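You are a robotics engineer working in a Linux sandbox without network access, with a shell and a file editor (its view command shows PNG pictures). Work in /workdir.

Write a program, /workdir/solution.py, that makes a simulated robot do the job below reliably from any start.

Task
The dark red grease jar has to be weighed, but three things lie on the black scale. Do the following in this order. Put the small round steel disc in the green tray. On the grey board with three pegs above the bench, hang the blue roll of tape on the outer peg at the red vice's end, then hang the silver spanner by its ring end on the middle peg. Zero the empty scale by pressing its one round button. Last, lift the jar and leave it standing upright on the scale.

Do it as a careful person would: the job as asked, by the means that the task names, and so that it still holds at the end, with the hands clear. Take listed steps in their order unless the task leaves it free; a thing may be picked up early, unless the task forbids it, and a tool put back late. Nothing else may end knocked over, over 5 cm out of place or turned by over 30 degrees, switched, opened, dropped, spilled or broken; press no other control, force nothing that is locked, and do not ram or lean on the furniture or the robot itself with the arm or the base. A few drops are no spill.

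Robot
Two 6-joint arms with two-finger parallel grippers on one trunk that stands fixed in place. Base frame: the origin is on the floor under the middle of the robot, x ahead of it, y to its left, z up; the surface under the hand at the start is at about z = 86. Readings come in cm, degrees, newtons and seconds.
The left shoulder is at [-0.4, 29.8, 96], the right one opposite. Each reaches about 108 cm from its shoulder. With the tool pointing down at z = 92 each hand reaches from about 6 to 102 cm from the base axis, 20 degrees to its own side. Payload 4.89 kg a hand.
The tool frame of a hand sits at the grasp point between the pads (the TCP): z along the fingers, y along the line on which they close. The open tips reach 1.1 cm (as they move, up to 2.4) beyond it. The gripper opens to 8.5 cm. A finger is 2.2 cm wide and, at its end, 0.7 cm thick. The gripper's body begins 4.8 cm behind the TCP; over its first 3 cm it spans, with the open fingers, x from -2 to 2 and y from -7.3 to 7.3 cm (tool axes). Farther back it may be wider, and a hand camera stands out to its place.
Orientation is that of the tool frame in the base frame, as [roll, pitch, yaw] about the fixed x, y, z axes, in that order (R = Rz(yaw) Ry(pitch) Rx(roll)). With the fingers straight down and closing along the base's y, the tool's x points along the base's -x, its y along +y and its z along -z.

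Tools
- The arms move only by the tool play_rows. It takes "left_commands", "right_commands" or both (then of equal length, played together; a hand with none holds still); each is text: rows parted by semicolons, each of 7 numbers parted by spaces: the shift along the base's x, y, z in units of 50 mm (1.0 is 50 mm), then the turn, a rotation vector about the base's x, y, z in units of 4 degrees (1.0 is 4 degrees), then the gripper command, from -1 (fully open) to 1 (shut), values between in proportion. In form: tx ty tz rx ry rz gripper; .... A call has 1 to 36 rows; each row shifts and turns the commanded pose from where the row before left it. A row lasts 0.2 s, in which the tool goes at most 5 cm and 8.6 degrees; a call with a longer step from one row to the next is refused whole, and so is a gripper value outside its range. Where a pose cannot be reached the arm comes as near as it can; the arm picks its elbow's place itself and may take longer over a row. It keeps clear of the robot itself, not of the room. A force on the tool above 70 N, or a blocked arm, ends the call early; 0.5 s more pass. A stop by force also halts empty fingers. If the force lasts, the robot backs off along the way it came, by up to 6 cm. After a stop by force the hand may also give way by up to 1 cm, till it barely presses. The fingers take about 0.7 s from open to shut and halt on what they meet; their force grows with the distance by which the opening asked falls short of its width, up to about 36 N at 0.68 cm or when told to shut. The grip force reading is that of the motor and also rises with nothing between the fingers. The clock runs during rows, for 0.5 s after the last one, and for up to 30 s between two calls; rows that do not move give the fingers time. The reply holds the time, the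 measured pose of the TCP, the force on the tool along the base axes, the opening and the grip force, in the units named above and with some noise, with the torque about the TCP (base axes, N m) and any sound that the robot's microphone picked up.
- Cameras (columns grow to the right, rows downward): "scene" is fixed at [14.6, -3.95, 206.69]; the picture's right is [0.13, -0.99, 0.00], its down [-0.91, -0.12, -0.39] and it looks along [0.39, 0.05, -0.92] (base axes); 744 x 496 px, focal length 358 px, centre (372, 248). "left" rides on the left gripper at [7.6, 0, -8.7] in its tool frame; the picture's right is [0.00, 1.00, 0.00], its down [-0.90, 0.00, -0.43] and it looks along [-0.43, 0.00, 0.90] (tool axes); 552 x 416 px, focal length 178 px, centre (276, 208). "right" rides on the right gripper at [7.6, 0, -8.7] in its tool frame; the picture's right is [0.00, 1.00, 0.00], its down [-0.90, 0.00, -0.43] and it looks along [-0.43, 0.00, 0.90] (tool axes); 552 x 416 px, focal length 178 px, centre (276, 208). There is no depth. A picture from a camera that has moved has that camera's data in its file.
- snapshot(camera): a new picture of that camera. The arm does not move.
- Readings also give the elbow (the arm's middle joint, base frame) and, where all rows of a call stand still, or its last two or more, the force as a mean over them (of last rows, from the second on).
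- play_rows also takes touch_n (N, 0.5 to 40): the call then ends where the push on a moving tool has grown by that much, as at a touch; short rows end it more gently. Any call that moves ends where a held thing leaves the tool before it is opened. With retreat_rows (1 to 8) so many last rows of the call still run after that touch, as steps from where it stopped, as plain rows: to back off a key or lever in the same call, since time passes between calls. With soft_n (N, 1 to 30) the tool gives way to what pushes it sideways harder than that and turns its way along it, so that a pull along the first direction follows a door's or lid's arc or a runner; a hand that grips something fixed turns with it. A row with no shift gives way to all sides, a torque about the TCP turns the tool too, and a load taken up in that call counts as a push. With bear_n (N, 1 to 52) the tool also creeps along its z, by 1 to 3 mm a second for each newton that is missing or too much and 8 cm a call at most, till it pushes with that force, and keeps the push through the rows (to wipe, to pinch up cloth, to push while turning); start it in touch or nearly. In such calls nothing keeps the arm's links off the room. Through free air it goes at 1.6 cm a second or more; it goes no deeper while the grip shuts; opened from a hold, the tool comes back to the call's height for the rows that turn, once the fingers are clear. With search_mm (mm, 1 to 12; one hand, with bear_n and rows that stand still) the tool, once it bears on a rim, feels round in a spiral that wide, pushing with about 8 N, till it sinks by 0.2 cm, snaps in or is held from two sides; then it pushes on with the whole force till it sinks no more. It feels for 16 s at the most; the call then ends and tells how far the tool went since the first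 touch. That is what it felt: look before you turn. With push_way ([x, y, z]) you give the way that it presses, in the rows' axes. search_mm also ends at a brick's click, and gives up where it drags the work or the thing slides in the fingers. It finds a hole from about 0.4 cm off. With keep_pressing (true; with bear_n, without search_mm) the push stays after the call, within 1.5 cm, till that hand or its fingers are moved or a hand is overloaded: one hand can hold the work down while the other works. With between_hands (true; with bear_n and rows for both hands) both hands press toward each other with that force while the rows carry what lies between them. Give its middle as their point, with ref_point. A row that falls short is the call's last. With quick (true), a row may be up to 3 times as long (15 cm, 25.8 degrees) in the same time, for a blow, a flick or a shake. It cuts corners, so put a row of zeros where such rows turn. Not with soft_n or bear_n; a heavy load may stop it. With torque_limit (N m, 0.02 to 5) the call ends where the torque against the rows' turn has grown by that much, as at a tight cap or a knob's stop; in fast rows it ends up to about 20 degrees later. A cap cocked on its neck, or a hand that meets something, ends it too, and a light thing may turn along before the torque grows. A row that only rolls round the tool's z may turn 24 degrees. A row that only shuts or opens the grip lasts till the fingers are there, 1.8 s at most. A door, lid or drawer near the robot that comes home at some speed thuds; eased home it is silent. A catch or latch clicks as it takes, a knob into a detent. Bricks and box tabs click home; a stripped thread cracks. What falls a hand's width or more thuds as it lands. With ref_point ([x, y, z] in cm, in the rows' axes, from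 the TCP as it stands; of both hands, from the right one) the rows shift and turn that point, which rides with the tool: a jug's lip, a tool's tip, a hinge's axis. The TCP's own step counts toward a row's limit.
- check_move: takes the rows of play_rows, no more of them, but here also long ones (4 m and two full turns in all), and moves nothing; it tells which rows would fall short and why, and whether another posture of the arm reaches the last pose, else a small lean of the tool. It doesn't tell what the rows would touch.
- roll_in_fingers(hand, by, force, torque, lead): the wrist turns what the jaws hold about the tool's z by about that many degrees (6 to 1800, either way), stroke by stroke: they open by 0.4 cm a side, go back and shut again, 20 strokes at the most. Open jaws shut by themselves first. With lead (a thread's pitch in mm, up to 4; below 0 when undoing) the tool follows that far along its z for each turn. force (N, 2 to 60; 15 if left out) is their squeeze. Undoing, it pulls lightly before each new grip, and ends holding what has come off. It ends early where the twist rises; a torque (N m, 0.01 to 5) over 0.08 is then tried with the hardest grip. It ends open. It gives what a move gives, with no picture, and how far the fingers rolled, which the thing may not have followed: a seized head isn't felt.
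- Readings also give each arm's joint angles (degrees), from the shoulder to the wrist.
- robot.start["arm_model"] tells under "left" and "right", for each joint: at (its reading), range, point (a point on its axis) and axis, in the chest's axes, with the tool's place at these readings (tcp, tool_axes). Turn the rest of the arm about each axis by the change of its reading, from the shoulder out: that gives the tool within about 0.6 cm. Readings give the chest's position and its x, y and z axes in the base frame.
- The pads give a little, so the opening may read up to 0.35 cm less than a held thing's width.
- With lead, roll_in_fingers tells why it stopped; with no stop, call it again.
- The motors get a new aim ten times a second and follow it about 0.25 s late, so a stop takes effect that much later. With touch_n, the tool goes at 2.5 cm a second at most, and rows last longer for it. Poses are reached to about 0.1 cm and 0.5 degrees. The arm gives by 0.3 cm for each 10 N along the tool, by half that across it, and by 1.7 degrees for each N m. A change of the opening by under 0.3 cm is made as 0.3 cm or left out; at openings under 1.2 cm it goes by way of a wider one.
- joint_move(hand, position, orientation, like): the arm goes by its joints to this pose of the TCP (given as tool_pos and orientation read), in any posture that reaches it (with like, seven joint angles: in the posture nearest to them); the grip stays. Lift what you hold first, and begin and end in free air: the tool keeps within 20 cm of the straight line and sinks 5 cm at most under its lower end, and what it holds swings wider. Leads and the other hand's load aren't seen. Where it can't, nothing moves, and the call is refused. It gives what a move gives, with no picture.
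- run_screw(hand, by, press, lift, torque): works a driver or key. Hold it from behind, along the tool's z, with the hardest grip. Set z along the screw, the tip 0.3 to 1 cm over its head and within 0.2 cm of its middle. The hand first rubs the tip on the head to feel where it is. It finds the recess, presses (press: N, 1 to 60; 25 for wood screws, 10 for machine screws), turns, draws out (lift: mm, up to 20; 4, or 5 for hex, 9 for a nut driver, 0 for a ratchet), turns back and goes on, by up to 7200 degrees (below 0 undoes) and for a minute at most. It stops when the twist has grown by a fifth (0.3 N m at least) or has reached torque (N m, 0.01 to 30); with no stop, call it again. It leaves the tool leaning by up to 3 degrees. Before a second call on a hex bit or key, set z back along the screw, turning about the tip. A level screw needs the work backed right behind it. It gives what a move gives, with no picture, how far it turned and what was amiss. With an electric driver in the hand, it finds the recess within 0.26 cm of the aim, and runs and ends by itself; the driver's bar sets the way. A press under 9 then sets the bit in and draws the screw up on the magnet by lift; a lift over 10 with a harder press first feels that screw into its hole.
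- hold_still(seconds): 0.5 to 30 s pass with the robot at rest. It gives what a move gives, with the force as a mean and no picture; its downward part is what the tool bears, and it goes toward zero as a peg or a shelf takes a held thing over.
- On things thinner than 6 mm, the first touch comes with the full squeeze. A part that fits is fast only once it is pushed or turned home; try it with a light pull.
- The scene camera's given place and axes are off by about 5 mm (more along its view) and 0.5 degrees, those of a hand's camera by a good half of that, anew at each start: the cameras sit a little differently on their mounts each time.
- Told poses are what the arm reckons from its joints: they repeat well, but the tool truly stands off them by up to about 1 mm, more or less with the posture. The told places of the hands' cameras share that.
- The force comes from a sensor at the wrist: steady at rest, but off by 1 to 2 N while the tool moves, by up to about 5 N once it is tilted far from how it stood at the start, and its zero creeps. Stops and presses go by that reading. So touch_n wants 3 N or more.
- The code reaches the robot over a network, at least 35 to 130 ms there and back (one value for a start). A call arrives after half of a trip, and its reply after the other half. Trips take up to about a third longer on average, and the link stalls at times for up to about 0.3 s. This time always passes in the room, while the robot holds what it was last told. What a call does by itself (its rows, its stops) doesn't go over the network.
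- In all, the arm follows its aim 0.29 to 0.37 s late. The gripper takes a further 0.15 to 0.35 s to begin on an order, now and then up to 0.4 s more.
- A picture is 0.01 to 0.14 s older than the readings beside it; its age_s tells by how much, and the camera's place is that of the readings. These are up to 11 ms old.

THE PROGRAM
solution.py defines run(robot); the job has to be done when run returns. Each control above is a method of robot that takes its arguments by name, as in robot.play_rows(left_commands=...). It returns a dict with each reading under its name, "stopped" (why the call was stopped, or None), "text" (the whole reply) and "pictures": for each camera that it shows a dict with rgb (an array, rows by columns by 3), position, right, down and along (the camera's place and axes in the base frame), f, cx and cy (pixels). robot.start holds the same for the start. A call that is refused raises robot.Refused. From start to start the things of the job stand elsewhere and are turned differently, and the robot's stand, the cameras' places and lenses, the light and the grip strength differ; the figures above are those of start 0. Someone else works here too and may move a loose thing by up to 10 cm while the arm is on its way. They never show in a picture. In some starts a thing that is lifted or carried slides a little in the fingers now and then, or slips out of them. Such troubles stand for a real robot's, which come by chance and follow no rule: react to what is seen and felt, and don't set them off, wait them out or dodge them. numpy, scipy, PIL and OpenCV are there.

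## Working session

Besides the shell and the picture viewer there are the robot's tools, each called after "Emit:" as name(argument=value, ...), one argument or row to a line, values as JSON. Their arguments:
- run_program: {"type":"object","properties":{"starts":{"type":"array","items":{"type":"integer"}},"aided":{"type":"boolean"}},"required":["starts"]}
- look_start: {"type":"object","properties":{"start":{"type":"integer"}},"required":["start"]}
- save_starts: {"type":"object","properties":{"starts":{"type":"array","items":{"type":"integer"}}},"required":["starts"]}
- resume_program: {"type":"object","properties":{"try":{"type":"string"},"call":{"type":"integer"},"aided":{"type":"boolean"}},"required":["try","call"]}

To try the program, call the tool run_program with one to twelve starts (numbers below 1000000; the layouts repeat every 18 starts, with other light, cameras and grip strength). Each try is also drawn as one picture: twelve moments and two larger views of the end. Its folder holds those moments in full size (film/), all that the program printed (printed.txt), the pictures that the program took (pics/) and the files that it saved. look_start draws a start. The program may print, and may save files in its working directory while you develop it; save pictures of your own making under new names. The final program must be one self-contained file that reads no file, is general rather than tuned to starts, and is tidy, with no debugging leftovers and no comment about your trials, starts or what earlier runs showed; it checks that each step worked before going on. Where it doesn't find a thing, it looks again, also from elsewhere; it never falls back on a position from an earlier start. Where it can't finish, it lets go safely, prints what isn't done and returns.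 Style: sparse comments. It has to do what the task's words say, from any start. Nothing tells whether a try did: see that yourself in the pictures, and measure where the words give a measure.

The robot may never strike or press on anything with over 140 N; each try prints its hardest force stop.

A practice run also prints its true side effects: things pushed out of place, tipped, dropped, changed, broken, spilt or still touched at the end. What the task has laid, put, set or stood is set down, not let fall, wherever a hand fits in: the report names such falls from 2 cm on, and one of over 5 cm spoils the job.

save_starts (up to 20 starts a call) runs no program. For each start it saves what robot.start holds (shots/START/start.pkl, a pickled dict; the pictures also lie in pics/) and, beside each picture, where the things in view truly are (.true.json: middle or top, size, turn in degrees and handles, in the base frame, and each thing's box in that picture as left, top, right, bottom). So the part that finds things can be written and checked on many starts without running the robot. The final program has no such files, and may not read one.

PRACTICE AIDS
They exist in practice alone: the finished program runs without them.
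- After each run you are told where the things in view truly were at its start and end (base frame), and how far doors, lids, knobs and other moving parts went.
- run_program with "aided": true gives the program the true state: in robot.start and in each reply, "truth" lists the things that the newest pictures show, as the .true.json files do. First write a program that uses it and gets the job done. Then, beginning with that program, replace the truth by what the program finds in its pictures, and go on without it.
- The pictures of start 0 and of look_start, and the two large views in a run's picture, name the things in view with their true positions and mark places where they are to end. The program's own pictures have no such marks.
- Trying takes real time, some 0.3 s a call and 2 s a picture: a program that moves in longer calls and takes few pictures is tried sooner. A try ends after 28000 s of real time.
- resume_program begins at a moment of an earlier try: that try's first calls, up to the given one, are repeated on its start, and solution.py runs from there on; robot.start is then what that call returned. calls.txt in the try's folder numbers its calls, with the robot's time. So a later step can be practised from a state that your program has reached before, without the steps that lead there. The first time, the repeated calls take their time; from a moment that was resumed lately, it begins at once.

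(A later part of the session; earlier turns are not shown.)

```bash
cd /workdir; ls runs | tail -5; ls runs/046_start300; ls runs/046_start300/pics | head -60; cat runs/046_start300/printed.txt; cat runs/046_start300/log.txt | head -120; cat dev/x_g.py
```

```text
043_start308
044_start300
044_start304
045_start300
046_start300
calls.txt
film
film.png
log.txt
pics
printed.txt
solution.py
072_right.json
072_right.png
074_scene.json
074_scene.png
075_left.json
075_left.png
076_right.json
076_right.png
082_scene.json
082_scene.png
083_left.json
083_left.png
084_right.json
084_right.png
089_right.json
089_right.png
091_right.json
091_right.png
095_right.json
095_right.png
098_right.json
098_right.png
102_right.json
102_right.png
105_right.json
105_right.png
109_right.json
109_right.png
111_right.json
111_right.png
115_right.json
115_right.png
117_right.json
117_right.png
122_right.json
122_right.png
123_scene.json
123_scene.png
129_right.json
129_right.png
131_right.json
131_right.png
141_right.json
141_right.png
147_right.json
147_right.png
stored
  1  95.8 set_opening 8.50 -> None pos [43.74 -9.91 109.33] sp 0 li -0 F [0.  0.3 0.3] op 8.52
  2  97.4 move [43.74 -9.91 125.00] -> False pos [43.76 -9.86 124.99] sp 0 li -0 F [-0.2  0.1 -0.5] op 8.52
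  3  99.3 move [33.50 -19.50 139.30] -> False pos [33.46 -19.57 139.29] sp 0 li 0 F [0.2 0.1 0.4] op 8.52
  3  99.3 match [0.61 (36.20 -10.49) 0.02 86.00]
  3  99.3 match [0.67 (43.83 -33.99) 79.69 86.00]
  3  99.3 match [0.50 (31.74 17.79) 0 86.00]
  4 102.4 move [29.98 41.93 134.98] -> False pos [29.98 41.93 134.97] sp 0 li 0 F [-1.1 -0.5  0.4] op 8.52
  5 103.3 move [30.00 42.00 135.00] -> False pos [30.01 42.03 134.96] sp 0 li 0 F [-1.2 -1.2  0.5] op 8.52
  6 109.5 move [60 -24 138] -> False pos [59.92 -23.94 137.92] sp 173 li 60 F [ 0.  -0.4  0.4] op 8.52
  7 109.5 PIC 1 right
  8 111.8 move [60 4 138] -> False pos [59.98 4.01 138.04] sp 173 li 60 F [-0.1 -0.5  0.3] op 8.52
  9 111.8 PIC 2 right
  9 111.8 find_pegs -> [0.65 [[93.60 -12.40 132.80] [93.60 3.60 132.80] [93.60 19.60 132.80]]] 
 10 114.6 move [89.60 9.60 132.80] -> False pos [84.23 10.49 127.02] sp 173 li 62 F [ 0.3 -1.   0.4] op 8.52
 12 115.7 PIC 3 right
 13 118.0 move [89.60 -2.40 132.80] -> False pos [84.34 -1.38 127.10] sp 173 li 62 F [0.4 0.5 0.4] op 8.52
 15 119.1 PIC 4 right
 15 119.1 peg [0.59 [93.91 3.82 132.91]]
 15 119.1 peg [0.59 [93.91 3.82 132.91]]
 15 119.1 measure_peg -> [93.91 3.82 132.91] 
 16 120.7 move [89.60 -6.40 132.80] -> False pos [84.27 -5.49 127.10] sp 173 li 62 F [ 0.3 -0.1  0.4] op 8.52
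 18 121.9 PIC 5 right
 19 123.5 move [89.60 -18.40 132.80] -> False pos [84.30 -17.43 127.10] sp 173 li 62 F [0.6 0.1 0.6] op 8.52
 21 124.6 PIC 6 right
 21 124.6 peg [0.56 [93.91 -12.15 132.91]]
 21 124.6 peg [0.56 [93.92 -12.15 132.91]]
 21 124.6 measure_peg -> [93.92 -12.15 132.91] 
 22 126.1 move [77.91 -17.43 127.09] -> False pos [77.97 -17.46 127.02] sp 173 li 62 F [0.5 0.1 0.2] op 8.52
 23 128.9 move [63.91 -24 118.00] -> False pos [63.85 -24.02 118.12] sp 173 li 25 F [0.1 0.4 0.2] op 8.52
 24 128.9 PIC 7 right
 25 132.4 move [63.91 8 118.00] -> False pos [64.00 7.89 118.02] sp 173 li 25 F [ 0.2  0.1 -0.1] op 8.52
 26 132.4 PIC 8 right
 26 132.4 note scale [0.61 (36.20 -10.49) 0.02 86.00] -> None 
 26 132.4 note tray [0.67 (43.83 -33.99) 79.69 86.00] -> None 
 26 132.4 note jar [0.50 (31.74 17.79) 0 86.00] -> None 
 27 139.5 move [36.20 -10.49 100.06] -> False pos [43.75 -10.48 123.35] sp 0 li 0 F [-0.3  0.3  0.3] op 8.52
 28 142.3 move [36.20 -10.49 86.00] -> False pos [43.80 -10.42 109.33] sp 0 li 0 F [0.1 0.2 0.2] op 8.52
 29 142.3 PIC 9 right
 29 142.3 spot scale -> [0.76 (36.12 -9.89) 0.15 86.00] 
 29 142.3 note scale [0.76 (36.12 -9.89) 0.15 86.00] -> None 
 30 143.6 move [36.12 -9.89 86.03] -> False pos [43.71 -9.89 109.34] sp 0 li 0 F [-0.3 -0.4  0.4] op 8.52
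 31 143.6 PIC 10 right
 31 143.6 spot scale -> [0.77 (36.24 -9.93) -0.00 86.00] 
 31 143.6 note scale [0.77 (36.24 -9.93) -0.00 86.00] -> None 
 32 145.2 move [36.05 -9.77 98.00] -> False pos [43.64 -9.79 115.30] sp 0 li 0 F [ 0.1  0.3 -0.2] op 8.52
 33 148.2 move [46.50 -33.00 98.00] -> False pos [54.11 -33.08 115.31] sp 0 li 0 F [-0.3  0.5  0.3] op 8.52
 34 151.8 move [46.50 -33.00 91.10] -> False pos [54.14 -32.90 108.38] sp 0 li 0 F [-0.1  0.3  0. ] op 8.52
 35 151.8 PIC 11 right
 35 151.8 spot disc -> [0.99 (43.84 -37.53) 0 86.00] 
 35 151.8 note disc [0.99 (43.84 -37.53) 0 86.00] -> None 
 36 151.8 PIC 12 scene
 36 151.8 spot jar -> [0.00 (31.74 17.79) 0.00 87.80] 
 36 151.8 spot jar -> [0.66 (33.91 17.44) 0 86.00] 
 36 151.8 spot tray -> [0.77 (44.06 -34.01) 79.88 86.00] 
 36 151.8 spot tray -> [0.39 (47.03 -30.58) 169.54 86.00] 
 36 151.8 spot tray -> [0.78 (44.06 -34.00) 79.65 86.00] 
 36 151.8 note tray [0.78 (44.06 -34.00) 79.65 86.00] -> None 
 36 151.8 spot tape -> [0.23 (37.20 -5.57) 0 87.80] 
 36 151.8 spot spanner -> [0.77 (44.91 -9.30) 81.27 87.80] 
 36 151.8 note spanner [0.77 (44.91 -9.30) 81.27 87.80] -> None 
 36 151.8 stance [43.84 -37.53 86.10] -> [86.41 0] 
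 37 154.7 set_opening 3.97 -> None pos [54.14 -32.90 108.39] sp 0 li 0 F [-0.1 -0.1 -0.1] op 3.96
 38 156.4 move [54.14 -32.90 114.30] -> False pos [54.10 -32.92 116.53] sp 0 li 0 F [-0.2  0.  -0.4] op 3.96
 39 159.8 move [44.06 -34.00 114.30] -> False pos [44.12 -33.95 116.56] sp 86 li 0 F [0.2 0.1 0.1] op 3.96
 40 162.5 move [44.06 -34.00 91.50] -> False pos [44.08 -34.03 93.78] sp 86 li 0 F [-0.1  0.4  0.4] op 3.96
 41 162.5 PIC 13 right
 41 162.5 still_there disc -> [0.72 (43.91 -37.75) 0 86.00] 
 41 162.5 note disc [0.72 (43.91 -37.75) 0 86.00] -> None 
 42 165.8 move [44.13 -34.22 88.00] t6 -> False pos [44.08 -34.30 90.14] sp 86 li 0 F [0.  0.  0.5] op 3.96
 43 165.8 PIC 14 right
 43 165.8 still_there disc -> [0.52 (43.95 -37.61) 0 86.00] 
 43 165.8 note disc [0.52 (43.95 -37.61) 0 86.00] -> None 
 44 167.7 move [44.17 -34.08 86.70] t6 -> False pos [44.19 -34.02 88.95] sp 86 li 0 F [-0.3  0.1  0.6] op 3.96
 45 169.4 move [44.19 -34.02 87.35] t3 -> True pos [44.19 -34.01 88.63] sp 86 li 0 F [-0.1  0.   0.8] op 3.96
 45 169.4 lower -0.10 1.60 -> True 
 46 170.4 move [44.19 -34.01 88.82] -> False pos [44.16 -34.07 88.81] sp 86 li 0 F [-0.2  0.   0.3] op 3.96
 47 173.5 move [43.94 -37.60 88.81] t5 -> False pos [43.86 -37.53 88.80] sp 86 li 0 F [-0.2  0.4  0.4] op 3.96
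 48 174.9 set_opening 0 -> None pos [43.85 -37.54 88.81] sp 87 li -0 F [0.  0.  0.4] op 3.12
 48 174.9 grasp right disc -> None 
 49 176.4 move [43.85 -37.54 91.81] -> False pos [43.84 -37.56 91.78] sp 87 li -0 F [-0.1  0.2 -0.8] op 3.12
 49 176.4 stance [44.06 -34.00 86.40] -> [-50 0] 
 50 177.8 move [43.83 -37.58 95.40] -> False pos [43.90 -37.54 97.77] sp 87 li -0 F [ 0.2 -0.1 -0.9] op 3.12
 51 182.5 move [44.06 -34.00 95.40] -> False pos [44.11 -33.95 97.79] sp -50 li 0 F [-0.1  0.2 -0.1] op 3.12
 52 182.5 PIC 15 right
 52 182.5 still_there tray -> [0.60 (43.86 -33.78) 77.84 86.00] 
 52 182.5 note tray [0.60 (43.86 -33.78) 77.84 86.00] -> None 
 53 187.0 move [43.86 -33.78 88.30] t8 -> False pos [43.92 -33.79 90.59] sp -50 li 0 F [0.2 0.4 0.1] op 3.12
 54 191.7 move [43.92 -33.79 87.89] t3 -> True pos [43.97 -33.80 88.82] sp -50 li 0 F [ 0.7 -0.1  0.1] op 3.12
 54 191.7 lower -0.10 2.70 -> True 
 55 193.5 set_opening 3.67 -> None pos [43.96 -33.80 88.82] sp -50 li -0 F [0.4 0.  0. ] op 3.72
 56 195.2 move [43.96 -33.80 97.82] -> False pos [43.93 -33.82 97.87] sp -50 li -0 F [ 0.3  0.3 -0.4] op 3.72
 57 195.2 PIC 16 right
 57 195.2 still_there tray -> [0.71 (43.79 -33.72) 80.22 86.00] 
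 57 195.2 still_there disc -> [0.98 (43.85 -33.42) 0 86.40] 
 58 197.3 move [43.93 -33.82 118.00] -> False pos [43.93 -33.83 117.98] sp -50 li -0 F [-0.3 -0.1 -0.3] op 3.72
 59 199.7 move [30.00 -42.00 135.00] -> False pos [29.94 -41.91 134.98] sp 0 li 0 F [0.  0.2 0. ] op 3.72
def run(robot):
    job = _setup(robot); job.find(job.right, SCALE)
    job.where[DISC] = Spot(0, 46.5 - 33j, 0, BENCH)
    try: job.persist(job.store_disc); print('stored')
    except (Failure, Setback) as e: print(repr(e))
    job.withdraw()
```

```bash
cd /workdir; wc -l solution.py dev/p1_vision.py dev/p2_job.py; cmp solution.py dev/final_v6.py; sed -n 1,420p dev/p2_job.py
```

```text
  1203 solution.py
   376 dev/p1_vision.py
   827 dev/p2_job.py
  2406 total


# ---------------------------------------------------------------- the arms

class Setback(Exception):
    """Something went wrong that another try may put right."""


class Slip(Setback):
    """The held thing has left the fingers."""


class Knock(Setback):
    """The hand has run into something."""


class Failure(Exception):
    """The job cannot be finished."""


def wrap(degrees):
    return (degrees + 180) % 360 - 180


def tool_axes(spin, lift):
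    """Pointing down with the camera toward the robot, then spun about the vertical, then raised to point ahead."""
    return Rotation.from_euler('zy', [spin, -lift], degrees=True).as_matrix() @ np.diag([-1.0, 1.0, -1.0])


def tips(opening):
    """The point between the fingertips in the tool's axes; they swing forward as they shut."""
    return UP * (np.sqrt(5.715 ** 2 - (opening / 2 - 0.5) ** 2) - 3.3)


WIDE_OPEN, WRIST = 8.5, 24.2
CAMERA = np.array([7.6, 0.0, -8.7])


class Arm:
    def __init__(self, robot, side):
        self.robot, self.side = robot, side
        self.mat = mat_colour(robot.start['pictures'][side])
        self.mirror = -1 if side == 'left' else 1
        self.foot = 6 - 42j * self.mirror
        self.asked, self.load, self.grip, self.clicked = WIDE_OPEN, None, None, False
        self.read(robot.start)

    def read(self, reply):
        def reading(name):
            return np.array(reply[f'{self.side}_{name}'], float)

        self.position, self.force, self.opening = reading('tool_pos'), reading('ft_force'), float(reading('opening'))
        self.axes = Rotation.from_euler('xyz', reading('orientation'), degrees=True).as_matrix()
        self.clicked |= 'click' in reply.get('text', '').partition('heard:')[2]
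        self.bearing, *_, roll = self.mirror * reading('joint angles')
        self.lift = np.degrees(np.arctan2(self.axes[0, 2], -self.axes[2, 2]))
        level = Rotation.from_euler('y', self.lift, degrees=True).apply(-self.axes[:, 0])
        self.spin = self.bearing - roll + wrap(np.angle(flat(level), deg=True) - self.bearing + roll)
        if self.load and ('left the tool' in (reply.get('stopped') or '') or self.opening < self.grip.width - 0.6):
            raise Slip(f'the {self.load.name} slipped out of the fingers')

    def point(self, at):
        return self.position + self.axes @ at

    def play(self, rows, **options):
        grip = 1 - 2 * self.asked / WIDE_OPEN
        text = ';'.join(' '.join(f'{value:.5f}' for value in (*row, grip)) for row in rows)
        reply = self.robot.play_rows(**{f'{self.side}_commands': text}, **options)
        self.read(reply)
        return reply['stopped']

    def move(self, place, spin=None, lift=None, at=np.zeros(3), step=4.0, touch=None):
        """Takes the tool's point `at` straight to a place. Tells whether a touch of so many newtons ended it."""
        start = np.r_[self.point(at), self.spin, self.lift]
        goal = np.r_[place, self.spin if spin is None else spin, self.lift if lift is None else lift]
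        way, angle = np.linalg.norm((goal - start)[:3]), np.linalg.norm((goal - start)[3:])
        count = 1 + int(max(way / step, angle / 7, (way + np.radians(angle) * np.linalg.norm(at)) / 4.2))
        poses = np.linspace(start, goal, count + 1)[1:]
        for first in range(0, count, 36):
            rows, position, axes = [], self.position, self.axes
            for pose in poses[first:first + 36]:
                next_axes = tool_axes(*pose[3:])
                shift = pose[:3] - next_axes @ at - position
                twist = Rotation.from_matrix(next_axes @ axes.T).as_rotvec(degrees=True)
                shift *= min(1, 4.9 / (np.linalg.norm(shift) + 1e-9))
                twist *= min(1, 8.4 / (np.linalg.norm(twist) + 1e-9))
                rows.append(np.r_[shift / 5, twist / 4])
                position, axes = position + shift, Rotation.from_rotvec(twist, degrees=True).as_matrix() @ axes
            stopped = self.play(rows, **({'touch_n': touch} if touch else {}))
            if stopped and not touch:
                raise Knock(f'the {self.side} arm was stopped on its way')
            if stopped:
                break
        if np.abs(goal[3:] - [self.spin, self.lift]).max() < 1.5:
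            self.spin, self.lift = goal[3:]
        return bool(stopped)

    def shift(self, by, **options):
        return self.move(self.position + by, **options)

    def roll(self, spin):
        count = 1 + int(abs(spin - self.spin) / 20)
        if self.play([np.r_[0, 0, 0, self.axes[:, 2] * (self.spin - spin) / count / 4]] * count):
            raise Knock(f'the {self.side} hand was stopped while turning')

    def lower(self, least, most, force=3.0, step=0.1):
        """Sinks gently till it touches. Tells whether that was after a way between the two given."""
        top = self.position
        for _ in range(2):
            if not self.move(top - most * UP, step=step, touch=force):
                return False
            if top[2] - self.position[2] >= least:
                return True
        return False

    def set_opening(self, width):
        self.load = None
        if width != self.asked:
            self.asked = width
            self.play([np.zeros(6)])

    def rest(self, seconds):
        self.read(self.robot.hold_still(seconds=seconds))

    def view(self, picture=None):
        picture = picture or self.robot.snapshot(camera=self.side)['pictures'][self.side]
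        half, tip = self.opening / 2, tips(self.opening)[2]
        pad = 1.4, [(half - 0.3, tip + 0.3), (half + 1.1, tip + 0.3), (half - 0.3, tip - 3.8), (half + 2.2, tip - 3.8)]
        links = 1.9, [(half - 0.4, tip - 3.9), (half + 2.4, tip - 3.9), (7, -6.5), (1, -5.5), (5, -9)]
        palm = 2.5, [(-4, -5.5), (4, -5.5), (-4, -9), (4, -9)]
        bodies = [np.array([(x, side * y, z) for x in (-depth, depth) for y, z in corners])
                  for depth, corners in (pad, links, palm) for side in (1, -1)]
        return View(picture, self.mat, [self.position + body @ self.axes.T for body in bodies])

    def parts(self, opening):
        """The hand and its load as rows of x, y, z in the tool's axes, a radius, and the reach below that point."""
        half, tip = opening / 2, tips(opening)[2]
        parts = [(0, 0, -9, 4.2, 4.2), (0, 0, -15, 4.5, 4.5), (0, 0, -24, 7, 7),
                 (8.2, 0, -9.5, 2, 2), (-4.5, 0, -9.5, 1.5, 1.5)]
        for side in (1, -1):
            parts += [(x, side * (half + 0.4), tip, 0.45, 0) for x in (-0.7, 0, 0.7)]
            parts += [(0, side * (half + 1.2), tip - 4.5, 1.6, 1.6), (0, side * 5.3, -6.3, 2, 1.5)]
        if self.load:
            parts += [(x - self.grip.offset, 0, tip + self.grip.height, self.load.radius, 0) for x in self.load.spine]
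        return np.array(parts)

    def spare_reach(self, position, axes):
        """How much farther the upper arm and the forearm could stretch, in their upright plane."""
        wrist = position - WRIST * axes[:, 2]
        span = flat(wrist) - self.foot
        out = np.sqrt(max(abs(span) ** 2 - 13.35 ** 2, 0))
        pointing = (flat(axes[:, 2]) * (out + 13.35j * self.mirror) / span).real + 1j * axes[2, 2]
        return 81.7 - abs(out + 1j * (wrist[2] - 96) - 10j * pointing / abs(pointing))

    def park(self):
        self.shift(UP * max(0, BENCH + 32 - self.position[2]))
        self.move(xyz(self.foot + 24, BENCH + 49), 0, 0)


# ---------------------------------------------------------------- the things

# The fingertips' height over the thing's underside, and their offset along it from its middle.
Grip = namedtuple('Grip', 'width opening height offset')


class Thing:
    def __init__(self, name, shape, pixel, yaws, score, height, radius=0.0, grip=None, spine=(0.0,)):
        self.name, self.shape, self.pixel, self.yaws, self.score = name, shape, pixel, yaws, score
        self.height, self.radius, self.grip, self.spine = height, radius, grip, np.array(spine)


SCALE = Thing('scale', SCALE_SHAPE, 0.22, range(-180, 180, 6), 0.54, PAN_HEIGHT)
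TRAY = Thing('tray', TRAY_SHAPE, 0.25, range(0, 180, 8), 0.58, TRAY_RIM)
JAR = Thing('jar', JAR_SHAPE, 0.16, (0,), 0.52, JAR_HEIGHT, JAR_RADIUS, Grip(4.0, 7.0, 13.5, 0))
DISC = Thing('disc', DISC_SHAPE, 0.19, (0,), 0.73, 1.0, 1.6, Grip(3.17, 4.8, 0.1, 0))
TAPE = Thing('tape', TAPE_SHAPE, 0.13, (0,), 0.6, 1.9, 3.1, Grip(6.1, 7.8, 0.15, 0))
SPANNER = Thing('spanner', SPANNER_SHAPE, 0.15, range(-180, 180, 3), 0.54, 0.9, 1.2, Grip(1.34, 3.2, 0, 0),
                np.linspace(-7.5, 7.5, 11))
DEEP_GRIP = Grip(1.34, 3.2, 0.35 - PAN_HEIGHT, RING_AT - SPANNER_HOOP.lever)
NEIGHBOURS = {DISC: (TAPE, SPANNER), TAPE: (SPANNER,)}

# The way of a hoop's middle from the peg's tip, with the hoop's lift; and how far it then sinks onto the peg.
Hanging = namedtuple('Hanging', 'hoop route sink release shape below yaws score')
HANGING = {
    TAPE: Hanging(TAPE_HOOP, np.array([(-2.2, 0, -0.45, 82), (3.6, 0, -0.45, 84)]),
                  (0.9, 2.9), WIDE_OPEN, TAPE_SHAPE, 1.4, (0,), 0.35),
    SPANNER: Hanging(SPANNER_HOOP, np.array([(*(-1.5 * PEG_SLOPE), 61), (*(0.7 * PEG_SLOPE), 63), (1.35, 0, -0.9, 75),
                                             (2.0, 0, -0.95, 82), (2.8, 0, -0.95, 84)]),
                     (-0.3, 1.2), 3.5, HUNG_SPANNER_SHAPE, 7.9, range(-15, 16, 3), 0.3)}
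BOARD_SPIN = 173
BOARD_VIEWS = (60, -24, 138, 60), (60, 4, 138, 60), (62, -18, 130, 80), (62, 16, 130, 80), (56, -6, 146, 70)
BOARD_AXES = np.array([[0.0, 0.0, -1.0], [0.0, 1.0, 0.0], [1.0, 0.0, 0.0]])
SLANTS = [(0, 25), (0, 38)]
STANCES = [(spin, 0) for spin in range(-90, 91, 10)] + SLANTS
WORKSPACE = grid(60, 52, 1.0)
TRIES = 12


def inside(spot, size, places, margin=0.0):
    local = (places - spot.place) / turn(spot.yaw)
    return (abs(local.real) < size[0] / 2 + margin) & (abs(local.imag) < size[1] / 2 + margin)


def locate(thing, view, near, radius, base, yaws, allowed=None):
    """A spanner that is off the pan may lean on its edge, and is then seen higher up."""
    rises = (0, 1.2) if thing is SPANNER and base == BENCH else (0,)
    return best(match([view], thing.shape, near, radius, base + rise, thing.pixel, yaws, allowed)
                for rise in rises)._replace(base=base)


def bumps(thing, spot):
    """A thing as upright cylinders: rows of x, y, radius and top."""
    if thing is SCALE:
        pieces = [(box(*np.subtract(PAN_SIZE, 2 * inset))[0][::3], inset, PAN_HEIGHT) for inset in (1.5, 4.5)]
        pieces += [(BUTTON_AT, 0.8, PAN_HEIGHT + 0.25)]
    elif thing is TRAY:
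        pieces = [(box(*TRAY_SIZE)[0][::2], 0.25, TRAY_RIM)]
    elif thing is JAR:
        pieces = [(0j, 5.3, 11.5), (0j, 3.6, 13.5), (0j, 2.3, JAR_HEIGHT)]
    else:
        pieces = [(thing.spine, thing.radius, thing.height)]
    return np.array([(place.real, place.imag, radius, spot.base + top) for places, radius, top in pieces
                     for place in np.atleast_1d(spot.place + places * turn(spot.yaw))])


def gaps(parts, position, axes, columns):
    """The level and the upright gap between each part of a hand and each cylinder."""
    centres = position + parts[:, :3] @ axes.T
    level = abs(flat(centres)[:, None] - flat(columns)) - parts[:, 3:4] - columns[:, 2]
    return level, (centres[:, 2] - parts[:, 4])[:, None] - columns[:, 3]


# ---------------------------------------------------------------- the job

class Job:
    def __init__(self, robot):
        self.robot = robot
        self.left, self.right = Arm(robot, 'left'), Arm(robot, 'right')
        self.scene_mat = mat_colour(robot.start['pictures']['scene'])
        self.heights = np.zeros(WORKSPACE.shape)
        self.where, self.pegs, self.front = {}, {}, np.inf
        self.setbacks, self.knocks, self.missed, self.insets = 0, 0, np.inf, [1.15, 0.65]

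    # ------------------------------------------------------------ knowing the room

    def survey(self):
        pictures = self.robot.start['pictures']
        views = [View(pictures['scene'], self.scene_mat)] + [arm.view(pictures[arm.side]) for arm in self.arms]
        guesses = {thing: match(views, thing.shape, 58, 52, BENCH, 0.4, thing.yaws) for thing in (SCALE, TRAY, JAR)}
        self.left.park()
        arm = self.right
        for *place, lift in BOARD_VIEWS:
            arm.move(place, BOARD_SPIN, lift)
            views.append(arm.view())
            score, pegs = find_pegs(views[-2:]) if len(views) > 4 else (0, None)
            if score > 0.4:
                break
        else:
            raise Failure('the three pegs were not found')
        red = plan(views, 'red', xyz(WORKSPACE, BENCH + 5))
        vice = [(red * np.exp(-abs(WORKSPACE - flat(peg)) / 12)).sum() for peg in pegs[::2]]
        if max(vice) < 2 * min(vice) + 1:
            raise Failure('the red vice was not found')
        self.pegs = {SPANNER: self.measure_peg(pegs[1]), TAPE: self.measure_peg(pegs[2 * np.argmax(vice)])}
        self.front = min(peg[0] for peg in self.pegs.values())
        self.leave_board(arm)
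        for y in (-24, 8):
            arm.move([self.front - 30, y, BENCH + 32], BOARD_SPIN, 25)
            views.append(arm.view())
        self.heights = carve(views, WORKSPACE)
        for thing, guess in guesses.items():
            self.note(thing, guess)

    @property
    def arms(self):
        return self.left, self.right

    def measure_peg(self, guess):
        """Seen with the hand turned as it will be for hanging, so that the camera's mounting error drops out."""
        arm, views = self.right, []
        for offset in ((-4, 6, 0), (-4, -6, 0), (-6, 4, 3), (-6, -4, -2)):
            arm.move(guess + offset, BOARD_SPIN, 62, at=CAMERA + 10.7 * UP)
            arm.rest(0.5)
            views.append(arm.view())
            if len(views) > 1:
                score, peg = fit_outline(views, peg_outline, guess, 1.4)
                if score > 0.45:
                    return fit_outline(views, peg_outline, peg, 0.4)[1]
        raise Failure('a peg could not be made out from close by')

    def note(self, thing, spot):
        self.where[thing] = spot
        size = {SCALE: PAN_SIZE, TRAY: TRAY_SIZE, JAR: (10, 10)}.get(thing)
        if size and spot.score >= thing.score:
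            self.heights[inside(spot, size, WORKSPACE, 2.5)] = 0

    def spot(self, thing, view, near, radius, yaws=None):
        def on_scale(places):
            return inside(self.where[SCALE], PAN_SIZE, places)

        surfaces = [(BENCH, None)] if thing in (SCALE, TRAY) else \
            [(BENCH + PAN_HEIGHT, on_scale), (BENCH, lambda places: ~on_scale(places))]
        return best(locate(thing, view, near, radius, base, yaws or thing.yaws, allowed) for base, allowed in surfaces)

    def still_there(self, thing, view, radius):
        """The thing where it was last seen, give or take the radius, or None."""
        last = self.where[thing]
        yaws = [last.yaw + 3 * k for k in range(-2, 3)] if len(thing.yaws) > 1 else thing.yaws
        seen = locate(thing, view, last.place, radius + 0.5, last.base, yaws)
        behind_wall = thing is DISC and self.in_tray(last.place)
        needed = (0.6 if behind_wall else 0.7 if thing is SPANNER else 0.85) * thing.score
        return seen if seen.score >= needed and abs(seen.place - last.place) <= radius else None

    def scene(self):
        return View(self.robot.snapshot(camera='scene')['pictures']['scene'], self.scene_mat)

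    def glance(self, *views):
        """Keeps track of the jar and the tray, which stand in the hand's way."""
        for thing in (JAR, TRAY):
            seen = best(self.spot(thing, view, self.where[thing].place, 13) for view in views)
            if seen.score >= thing.score and abs(seen.place - self.where[thing].place) > 2.5:
                self.note(thing, seen)

    def search_places(self, thing):
        last = self.where.get(thing, self.where[SCALE]).place
        yield last
        views = [self.scene()]
        hint = best(match(views, thing.shape, 58, 52, base, 0.3, thing.yaws) for base in (BENCH, BENCH + PAN_HEIGHT))
        if hint.score >= 0.8 * thing.score:
            yield hint.place
        stations = [x + 1j * y for x in np.linspace(28, self.front - 6, 5) for y in (-32, -12, 8, 28)]
        yield from sorted(stations, key=lambda place: abs(place - last))

    def find(self, arm, thing):
        """Looks from straight above where the thing was, then farther and farther off."""
        distance = {SCALE: 32, JAR: 37}.get(thing, 26)
        for count, place in enumerate(self.search_places(thing)):
            needed = thing.score
            for _ in range(3):
                view = self.look(arm, place, distance)
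                seen = self.spot(thing, view, place, 15)
                if thing is SPANNER and count == 0 and seen.score < 0.85 * needed and self.lay_flat(arm, view, place):
                    continue
                centred, place = abs(seen.place - place) < (2 if thing is JAR else 6), seen.place
                if centred and seen.score >= needed:
                    self.note(thing, seen)
                    return view
                if centred or seen.score < 0.75 * thing.score:
                    break
                needed = thing.score * (0.88 if seen.score >= thing.score else 1)
        raise Failure(f'the {thing.name} was not found')

    # ------------------------------------------------------------ getting about

    def columns(self, skip=()):
        solid = ndimage.binary_opening(self.heights > 0, np.ones((3, 3)))
        tops = ndimage.grey_dilation(self.heights * solid, 3)[::2, ::2]
        fixed = np.c_[xyz(WORKSPACE[::2, ::2][tops > 0], 1.5), BENCH + tops[tops > 0]]
        return np.vstack([fixed] + [bumps(thing, spot) for thing, spot in self.where.items() if thing not in skip])

    def spare(self, arm, position, axes):
        """Below zero where the arm falls short, or its wrist could rise into the pegs."""
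        return min(arm.spare_reach(position, axes) - 1, self.front - 9 - (position - WRIST * axes[:, 2])[0])

    def in_tray(self, place):
        return inside(self.where[TRAY], TRAY_SIZE, place)

    def crowding(self, arm, place, spin, lift, opening, columns):
        """How little room the hand has with its fingertips at a place."""
        axes = tool_axes(spin, lift)
        position = place - axes @ tips(opening)
        taller = columns[columns[:, 3] > place[2] - 0.05]
        room = np.maximum(*gaps(arm.parts(opening), position, axes, taller)).min(1, initial=1.5)
        fingers = flat(place) + np.array([0.5, -0.5]) * opening * flat(axes[:, 1])
        astride = place[2] < BENCH + TRAY_RIM and self.in_tray(fingers).sum() == 1
        return ((1.5 - room) ** 2).sum() + 100 * astride + 1e3 * max(0, -self.spare(arm, position + 5 * UP, axes))

    def stance(self, arm, place, opening, options, skip=()):
        """Of the given spins and lifts, the one that leaves the hand most room."""
        columns = self.columns(skip)
        return min(options, key=lambda option: self.crowding(arm, place, *option, opening, columns)
                   + 0.002 * abs(option[0]) + 0.6 * option[1])

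    def rise_needed(self, arm, poses, at, skip=(), berth=4.0):
        """A load is kept low. An empty hand gives tall things a berth, as the map may lack their mirroring parts."""
        columns, parts, rise = self.columns((arm.load, *skip)), arm.parts(arm.opening), 0.0
        margin = 1.3 + 3 * self.knocks + (0 if arm.load else berth) * (columns[:, 3] > BENCH + JAR_HEIGHT)
        for *place, spin, lift in poses:
            axes = tool_axes(spin, lift)
            level, upright = gaps(parts, place - axes @ at, axes, columns)
            rise = max(rise, (margin - upright)[level < margin].max(initial=0))
        return rise

    def leave_board(self, arm):
        if arm.position[0] > self.front - 16:
            arm.shift([self.front - 16 - arm.position[0], 0, 0])

    def travel(self, arm, place, spin, lift, at, skip=()):
        """Up, across and down, no higher than what stands on the way asks for."""
        goal = np.r_[place, spin, lift]
        if arm.lift > 45:
            self.leave_board(arm)
            height = BENCH + 28 - (tool_axes(spin, lift) @ (tips(0) - at))[2]
            arm.move([min(place[0], self.front - 22), place[1], height], spin, lift, at)
        start = np.r_[arm.point(at), arm.spin, arm.lift]
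        poses = np.linspace(start, goal, 25)
        poses[:, 2] = max(start[2], goal[2])
        rise = self.rise_needed(arm, poses, at, skip)
        poses[:, 2] += rise
        if poses[0, 2] > start[2] + 0.3:
            arm.move(poses[0, :3], at=at, step=2)
        arm.move(poses[-1, :3], spin, lift, at, step=2.5 if arm.load or rise else 4)
        fell_short = np.linalg.norm(arm.point(at) - poses[-1, :3]) > 1
        step, touch = (0.5, 8) if fell_short or self.rise_needed(arm, [goal], at, skip) > 1.3 else (2.5, None)
        if (fell_short or poses[-1, 2] > goal[2] + 0.3) and arm.move(place, spin, lift, at, step, touch):
            raise Knock('the hand met something on its way down')

    def look(self, arm, place, distance):
        """From straight above if the arm reaches so far, else at a slant and from as near as it can."""
        at = CAMERA + distance * UP
```

```bash
cd /workdir; sed -n 420,830p dev/p2_job.py
```

```text
        at = CAMERA + distance * UP
        for spot, lift in itertools.product(np.linspace(place, arm.foot + 24, 20), (0, 15, 25, 38)):
            target, axes = xyz(spot, BENCH), tool_axes(0, lift)
            target += UP * self.rise_needed(arm, [(*target, 0, lift)], at, berth=0)
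            if self.spare(arm, target - axes @ at, axes) >= 0:
                break
        self.travel(arm, target, 0, lift, at)
        return arm.view()

    # ------------------------------------------------------------ picking up and setting down

    def grip_point(self, thing, grip):
        spot = self.where[thing]
        return xyz(spot.place + grip.offset * turn(spot.yaw), spot.base + grip.height)

    def ring_spin(self, arm, yaw):
        """With the spanner's ring under the camera, within the wrist's range."""
        return arm.bearing + np.clip(wrap(yaw + 180 - arm.bearing), -170, 170)

    def stances(self, arm, thing):
        spot = self.where[thing]
        if thing is SPANNER:
            return [(self.ring_spin(arm, spot.yaw), lift) for lift in (0, 15, 25)]
        if thing is DISC and self.in_tray(spot.place):
            outward = np.angle(spot.place - self.where[TRAY].place, deg=True)
            return [(self.ring_spin(arm, outward + half), 0) for half in (0, 180)] + SLANTS
        return STANCES

    def inspect(self, arm, thing):
        """Finds a thing, and what lies round it."""
        view = self.find(arm, thing)
        self.glance(view, self.scene())
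        for other in (TRAY, *NEIGHBOURS.get(thing, ())):
            seen = self.spot(other, view, self.where[thing if other is TRAY else SCALE].place, 13)
            if seen.score >= other.score:
                self.note(other, seen)
        return view

    def pick(self, arm, thing):
        if thing is DISC or self.setbacks and thing is not JAR:
            self.find(arm, SCALE)
        view = self.inspect(arm, thing)
        if thing is not JAR and abs(self.where[thing].place - self.missed) < 1.2 and not self.in_tray(self.missed):
            self.drag_clear(arm, thing, np.arange(0, 360, 30))
            view = self.inspect(arm, thing)
        spot, grip, stances = self.where[thing], thing.grip, self.stances(arm, thing)
        if thing is JAR:
            lean = spot.place - match([view], BELLY_SHAPE, spot.place, 2.5, spot.base, JAR.pixel).place
            if abs(lean) > 0.45:
                # With one side up on an edge, the jar's cap stands higher and is taken across the lean.
                grip = grip._replace(height=grip.height + min(abs(lean), 1.1))
                stances = [(np.angle(lean ** 2, deg=True) / 2, 0)]
        if thing is DISC and self.in_tray(spot.place):
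            grip = grip._replace(opening=grip.width + 0.8)
        if thing is SPANNER and spot.base == BENCH:
            columns = self.columns((thing,))
            grip = min((grip._replace(offset=offset) for offset in np.arange(-4.5, 4.6, 0.5)),
                       key=lambda option: 0.05 * abs(option.offset)
                       + self.crowding(arm, self.grip_point(thing, option), *stances[0], grip.opening, columns))
        self.missed = spot.place
        self.grasp(arm, thing, grip, stances)
        self.missed = np.inf

    def lay_flat(self, arm, view, near):
        """Tips the spanner over if it has come to stand on its narrow edge. Tells whether it had."""
        seen = match([view], EDGEWISE_SHAPE, near, 15, BENCH, SPANNER.pixel, range(0, 180, 3))
        if seen.score < 0.68:
            return False
        self.note(SPANNER, seen)
        self.drag_clear(arm, SPANNER, seen.yaw + np.array([90, -90]))
        return True

    def drag_clear(self, arm, thing, bearings):
        """Slides a flat thing, under the shut fingertips, to where it lies level and the fingers have room."""
        spot, scale, columns = self.where[thing], self.where[SCALE], self.columns((thing,))
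        spine = spot.place + thing.spine * turn(spot.yaw)
        stance = self.stance(arm, xyz(spot.place, spot.base + thing.height), 0, self.stances(arm, thing), (thing,))

        def cost(way):
            surface = spot.base if inside(scale, PAN_SIZE, spot.place + way, -1.8) else BENCH
            crowding = np.mean([self.crowding(arm, place, *stance, thing.grip.opening, columns)
                                for place in xyz(spine + way, surface + 0.1)])
            return crowding + 0.5 * abs(way) + 100 * self.in_tray(spot.place + way)

        way = min(np.outer((3, 6), turn(bearings)).ravel(), key=cost)
        steps = round(abs(way))
        arm.set_opening(0)
        self.travel(arm, xyz(spot.place, BENCH + PAN_HEIGHT + 3), *stance, tips(0))
        for _ in range(steps):
            if not arm.lower(-0.3, 5.5, force=4) or arm.shift(xyz(way / steps, -0.15), step=0.25, touch=15):
                break
        arm.shift(3 * UP, step=1)

    def grasp(self, arm, thing, grip, stances):
        """Comes down in stages, looking at each whether the thing is still there, and shuts the fingers on it."""
        place, to_surface = self.grip_point(thing, grip), abs(grip.height) < 0.5
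        spin, lift = self.stance(arm, place, grip.opening, stances, (thing,))
        run_up = np.zeros(3)
        if thing is DISC and self.in_tray(flat(place)):
            # It may lie in a corner, so the fingers come down nearer the middle and slide up to it.
            run_up = xyz(((flat(place) - self.where[TRAY].place) / turn(spin)).real * turn(spin), 0)
        arm.set_opening(grip.opening)
        at, above = tips(grip.opening if to_surface else grip.width), thing.height - grip.height + 1.0
        self.travel(arm, place - run_up + (above + 3.5) * UP, spin, lift, at)
        for leeway, height in ((1.4, above), (0.6, 0.6 * to_surface)):
            seen = self.still_there(thing, arm.view(), leeway)
            if seen is None:
                raise Setback(f'the {thing.name} does not lie as expected')
            self.note(thing, seen)
            if thing is not JAR:
                place = self.grip_point(thing, grip)
            if thing is SPANNER:
                spin += np.clip(wrap(seen.yaw + 180 - spin), -4, 4)
            if arm.move(place - run_up + height * UP, spin, lift, at, step=0.3, touch=6):
                raise Setback(f'the hand met something over the {thing.name}')
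        if to_surface:
            if not arm.lower(-0.1 - 0.03 * lift, 1.6):
                raise Setback(f'the fingers did not find the surface beside the {thing.name}')
            arm.shift(UP * (grip.height + (tips(grip.width) - at)[2]))
        if run_up.any():
            arm.shift(run_up, step=0.3, touch=5)
        arm.set_opening(0)
        if not -0.3 < arm.opening - grip.width < 0.5:
            arm.set_opening(grip.opening)
            raise Setback(f'the fingers missed the {thing.name}')
        arm.load, arm.grip = thing, grip

    def set_down(self, arm, place, surface):
        thing, grip = arm.load, arm.grip
        at = tips(grip.width)
        hover = min(arm.point(at)[2], surface + grip.height + 1.8)
        if (arm.move(xyz(place + grip.offset * turn(arm.spin + 180), hover), at=at, step=0.4, touch=8)
                or not arm.lower(-0.1, 4 if thing is SPANNER else 2.7, force=5 if thing is JAR else 3)):
            arm.shift(3 * UP, step=1)
            raise Setback(f'the {thing.name} did not come to rest where it should')
        self.where[thing] = Spot(0, place, arm.spin + 180 if thing is SPANNER else 0, surface)
        arm.set_opening(grip.opening - 0.3)
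        arm.shift((9 if thing is DISC else 5.5) * UP, step=2)

    def put_back(self, arm):
        """Sets the held thing down where it came from."""
        thing, grip = arm.load, arm.grip
        place, spot = self.grip_point(thing, grip), self.where[thing]
        stance = self.stance(arm, place, grip.opening, self.stances(arm, thing), (thing,))
        self.travel(arm, place + 4 * UP, *stance, tips(grip.width))
        self.set_down(arm, spot.place, spot.base)

    def take_spanner_deep(self, arm):
        """Slides its ring end out over the scale's edge, where the fingers can reach well past the thin shaft."""
        scale, columns = self.where[SCALE], self.columns((SCALE, SPANNER))
        ledges = [(along + side * 1j * PAN_SIZE[1] / 2, side * 90) for side in (1, -1) for along in np.arange(-3, 7.1)]
        ledges += [(PAN_SIZE[0] / 2 + 1j * along, 0) for along in np.arange(-5, 5.1)]
        ledges = [(scale.place + (edge - self.insets[0] * turn(yaw)) * turn(scale.yaw), scale.yaw + yaw)
                  for edge, yaw in ledges]

        def cost(ledge):
            place, spin = ledge[0], self.ring_spin(arm, ledge[1])
            grips = xyz(place, BENCH + PAN_HEIGHT), xyz(place + DEEP_GRIP.offset * turn(ledge[1]), BENCH + 0.5)
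            return (sum(self.crowding(arm, grip, spin, 0, DEEP_GRIP.opening, columns) for grip in grips)
                    + 0.1 * abs(place - self.where[SPANNER].place) + 0.01 * abs(spin - arm.spin)
                    + abs(wrap(ledge[1] + 180 - spin)))

        place, yaw = min(ledges, key=cost)
        on_pan = self.where[SPANNER].base > BENCH
        arm.shift((0.4 if on_pan else 3) * UP, step=1)
        self.travel(arm, xyz(place, BENCH + PAN_HEIGHT + (0.4 if on_pan else 1.8)), self.ring_spin(arm, yaw), 0,
                    tips(SPANNER.grip.width), (SCALE,) * on_pan)
        self.set_down(arm, place, BENCH + PAN_HEIGHT)
        try:
            self.grasp(arm, SPANNER, DEEP_GRIP, self.stances(arm, SPANNER))
        except Setback:
            self.insets.reverse()
            raise
        arm.shift(3 * UP, step=1)
        middle = scale.place + PAN_MIDDLE * turn(scale.yaw) + DEEP_GRIP.offset * turn(yaw) / 2
        self.travel(arm, xyz(middle, arm.position[2]), arm.spin, arm.lift, np.zeros(3), (SCALE,))

    def recover(self, setback):
        """Leaves the hands empty and free."""
        for arm in self.arms:
            if arm.load and not isinstance(setback, Slip):
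                with contextlib.suppress(Setback):
                    self.put_back(arm)
            if arm.load:
                self.where[arm.load] = Spot(0, flat(arm.point(tips(0))), 0, BENCH)
                arm.set_opening(arm.grip.opening)
            if arm.lift < 45 and arm.position[2] < BENCH + 25:
                arm.shift(5 * UP, step=1.5)

    def persist(self, step):
        for self.setbacks in range(TRIES):
            try:
                return step()
            except Setback as setback:
                self.knocks += isinstance(setback, Knock)
                if self.knocks > 2:
                    raise
                print(f'Trying again: {setback}.')
                self.recover(setback)
        raise Failure(f'it went wrong {TRIES} times')

    # ------------------------------------------------------------ the steps

    def store_disc(self):
        arm, floor = self.right, BENCH + TRAY_FLOOR
        self.pick(arm, DISC)
        arm.shift(3 * UP, step=1)
        for _ in range(3):
            place = xyz(self.where[TRAY].place, floor)
            stance = self.stance(arm, place, DISC.grip.opening, STANCES, (DISC,))
            self.travel(arm, place + 9 * UP, *stance, tips(DISC.grip.width))
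            tray = self.still_there(TRAY, arm.view(), 3.5)
            if tray:
                break
            self.find(arm, TRAY)
        else:
            raise Setback('the tray does not stay in place')
        self.note(TRAY, tray)
        self.set_down(arm, tray.place, floor)
        view = arm.view()
        if not (self.still_there(TRAY, view, 1.5) and self.still_there(DISC, view, 1.5)) and not self.disc_in_tray(arm):
            raise Setback('the disc is not in the tray')

    def disc_in_tray(self, arm):
        self.find(arm, TRAY)
        self.find(arm, DISC)
        return self.in_tray(self.where[DISC].place)

    def hang(self, thing):
        arm, peg, way = self.right, self.pegs[thing], HANGING[thing]
        self.pick(arm, thing)
        if thing is SPANNER:
            self.take_spanner_deep(arm)
        else:
            arm.shift(3 * UP, step=1)
        hold = Hold(0, tips(arm.grip.width) + [way.hoop.lever, 0, arm.grip.height - thing.height / 2], 0)
        sweep = [(*arm.position, spin, arm.lift) for spin in np.linspace(arm.spin, BOARD_SPIN, 25)]
        rise = self.rise_needed(arm, sweep, np.zeros(3))
        if rise > 0.3:
            arm.shift(rise * UP, step=2.5)
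        arm.roll(BOARD_SPIN)
        arm.shift(UP * max(0, BENCH + 27 - arm.position[2]), step=3.5)
        self.leave_board(arm)
        try:
            for _ in range(4):
                hold = self.aim(arm, way, peg, hold)
                if self.thread(arm, way, peg, hold):
                    break
            else:
                raise Setback(f'the {thing.name} would not go on its peg')
        except Slip as slip:
            if arm.point(hold.middle)[0] < peg[0] - 1:
                raise
            print(f'At the peg {slip}.')
        arm.set_opening(way.release)
        arm.shift([-10, 0, -2 * (thing is SPANNER)], step=2)
        self.where[thing] = Spot(0, flat(peg) - 6, 0, BENCH)
        if not any(self.hangs(arm, thing, side) for side in (0, 5, -5)):
            raise Setback(f'the {thing.name} does not hang on its peg')
        del self.where[thing]

    def in_hand(self, arm):
        return arm.view().within(arm.position, arm.axes)

    def carry_hoop(self, arm, hold, pose, **options):
        """Takes the hoop to a pose, with the hand raised further where the arm would fall short."""
        for lift in np.arange(min(pose[3] - hold.pivot, 86), 86.1):
            axes = tool_axes(BOARD_SPIN, lift)
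            if arm.spare_reach(pose[:3] - axes @ hold.middle, axes) > 0.25:
                break
        return arm.move(pose[:3], BOARD_SPIN, lift, hold.middle, **options)

    def aim(self, arm, way, peg, hold):
        """Measures the hoop against the bare board, then again right before the peg's tip."""
        start = np.r_[peg, 0] + way.route[0]
        self.carry_hoop(arm, hold, start + [-1.5, -4, 0, 0], step=3.2)
        hold = track_hoop(self.in_hand(arm), way.hoop, hold, 20, 1.2)
        for _ in range(4):
            if hold.score < 0.42 or abs(hold.pivot) > 26:
                raise Setback('it sits badly in the fingers')
            self.carry_hoop(arm, hold, start, step=1.5)
            last, hold = hold, track_hoop(self.in_hand(arm), way.hoop, hold, 8, 0.6)
            if hold.score >= 0.42 and abs(flat(hold.middle - last.middle)) < 0.2:
                return hold
        raise Setback('it keeps sliding in the fingers')

    def thread(self, arm, way, peg, hold):
        """Follows the peg, yielding to what pushes sideways, and lets it take the weight; or backs out again."""
        def seated():
            return fit_hoop(self.in_hand(arm), way.hoop, hold.middle, hold.pivot, 0.3).score > 0.33

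        route = np.r_[peg, 0] + way.route
        poses = np.vstack([np.linspace(a, b, 2 + int(np.linalg.norm((b - a)[:3]) / 0.7))[1:]
                           for a, b in zip(route, route[1:])])
        self.carry_hoop(arm, hold, route[0])
        free, give, passed = arm.force, np.zeros(4), [route[0]]
        for pose in poses:
            passed.append(pose + give)
            stopped = self.carry_hoop(arm, hold, passed[-1], step=0.2, touch=12)
            push = arm.force - free
            if stopped or push[0] < -7:
                break
            if np.hypot(*push[1:]) > 2.5:
                give[1:3] += np.clip(0.025 * push[1:], -0.2, 0.2)
        else:
            if seated() and arm.lower(*way.sink, step=0.08):
                return True
        for pose in passed[::-1]:
            self.carry_hoop(arm, hold, pose, step=0.4, touch=15)
        return False

    def hangs(self, arm, thing, side):
        peg, way = self.pegs[thing], HANGING[thing]
        if side:
            arm.move(peg + [-11, side, -5], BOARD_SPIN, 80)
        view = arm.view().within(peg + [0, 0, PEG_BEND[2]], BOARD_AXES)
        return any(match([view], way.shape, -way.below, 2.5, -depth, 0.12, way.yaws).score > way.score
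                   for depth in (4.5, 3, 6))

    def shows_zero(self, view):
        width = text_width(view, self.where[SCALE])
        return width is not None and width < 3.4

    def zero_scale(self):
        arm, top = self.right, BENCH + PAN_HEIGHT
        view = self.find(arm, SCALE)
        self.glance(view, self.scene())
        scale = self.where[SCALE]
        if not self.shows_zero(view):
            for thing in (DISC, TAPE, SPANNER, JAR):
                seen = self.spot(thing, view, scale.place, 13)
                if seen.score >= thing.score and seen.base > BENCH:
                    raise Failure(f'the {thing.name} is on the scale')
        place = scale.place + BUTTON_AT * turn(scale.yaw)
        arm.set_opening(0)
        self.travel(arm, xyz(place, top + 6), *self.stance(arm, xyz(place, top + 0.4), 0, STANCES), tips(0))
        button = match([arm.view()], BUTTON_SHAPE, place, 1.6, top, 0.08, (scale.yaw,))
        if button.score < 0.55:
            raise Setback('the button is not where it should be')
        arm.clicked = False
        for force in (10, 16, 22, 32):
            if (arm.move(xyz(button.place, top + 1.0), at=tips(0), step=0.4, touch=6)
                    or not arm.lower(0.6, 2.8, force=force, step=0.08)):
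                raise Setback('the button was not felt')
            arm.shift((5 if arm.clicked else 1.5) * UP, step=1)
            if arm.clicked:
                break
        else:
            raise Setback('the button did not click')
        arm.rest(2.5)
        if not (self.shows_zero(arm.view()) or self.shows_zero(self.find(arm, SCALE))):
            raise Setback('the scale does not show zero')

    def weigh_jar(self):
        def spare(arm):
            return min(arm.spare_reach(xyz(self.where[thing].place, BENCH + 24), tool_axes(0, 0))
                       for thing in (JAR, SCALE))

        self.glance(self.scene())
        arm, other = self.right, self.left
        if spare(self.right) < min(4, spare(self.left)):
            arm, other = other, arm
        if other.position[2] < BENCH + 45:
            other.park()
        self.pick(arm, JAR)
        arm.shift(3.6 * UP, step=1)
        scale, top = self.where[SCALE], BENCH + PAN_HEIGHT
        seen = self.spot(SCALE, arm.view(), scale.place, 12, [scale.yaw + 5 * k for k in range(-6, 7)])
        if seen.score >= SCALE.score and abs(seen.place - scale.place) > 1.5:
            scale = seen
            self.note(SCALE, seen)
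        place = scale.place + PAN_MIDDLE * turn(scale.yaw)
        cap = xyz(place, top + JAR.grip.height)
        stance = self.stance(arm, cap, JAR.grip.width, [(arm.spin, 0), (0, 0)], (JAR, SCALE))
        self.travel(arm, cap + 1.8 * UP, *stance, tips(JAR.grip.width))
        self.set_down(arm, place, top)
        view = self.find(arm, JAR)
        if abs(self.where[JAR].place - place) > 2.5 or self.shows_zero(view):
            raise Setback('the jar does not stand on the pan')

    def withdraw(self):
        for arm in self.arms:
            if arm.lift > 45:
                self.leave_board(arm)
            if arm.position[2] < BENCH + 45 or arm.lift > 45:
                arm.park()


def run(robot):
    job = Job(robot)
    steps = [('put the disc in the tray', job.store_disc),
             ('hang the tape on the outer peg', lambda: job.hang(TAPE)),
             ('hang the spanner on the middle peg', lambda: job.hang(SPANNER)),
             ('zero the scale', job.zero_scale),
             ('stand the jar on the scale', job.weigh_jar)]
    try:
        job.survey()
        while steps:
            job.persist(steps[0][1])
            del steps[0]
    except (Failure, Setback, robot.Refused) as error:
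        print(f'Giving up: {error}. Not done: {"; ".join(name for name, _ in steps)}.')
        with contextlib.suppress(Setback, robot.Refused):
            job.recover(error)
    with contextlib.suppress(Setback, robot.Refused):
        job.withdraw()
    if not steps:
        print('Done.')
```

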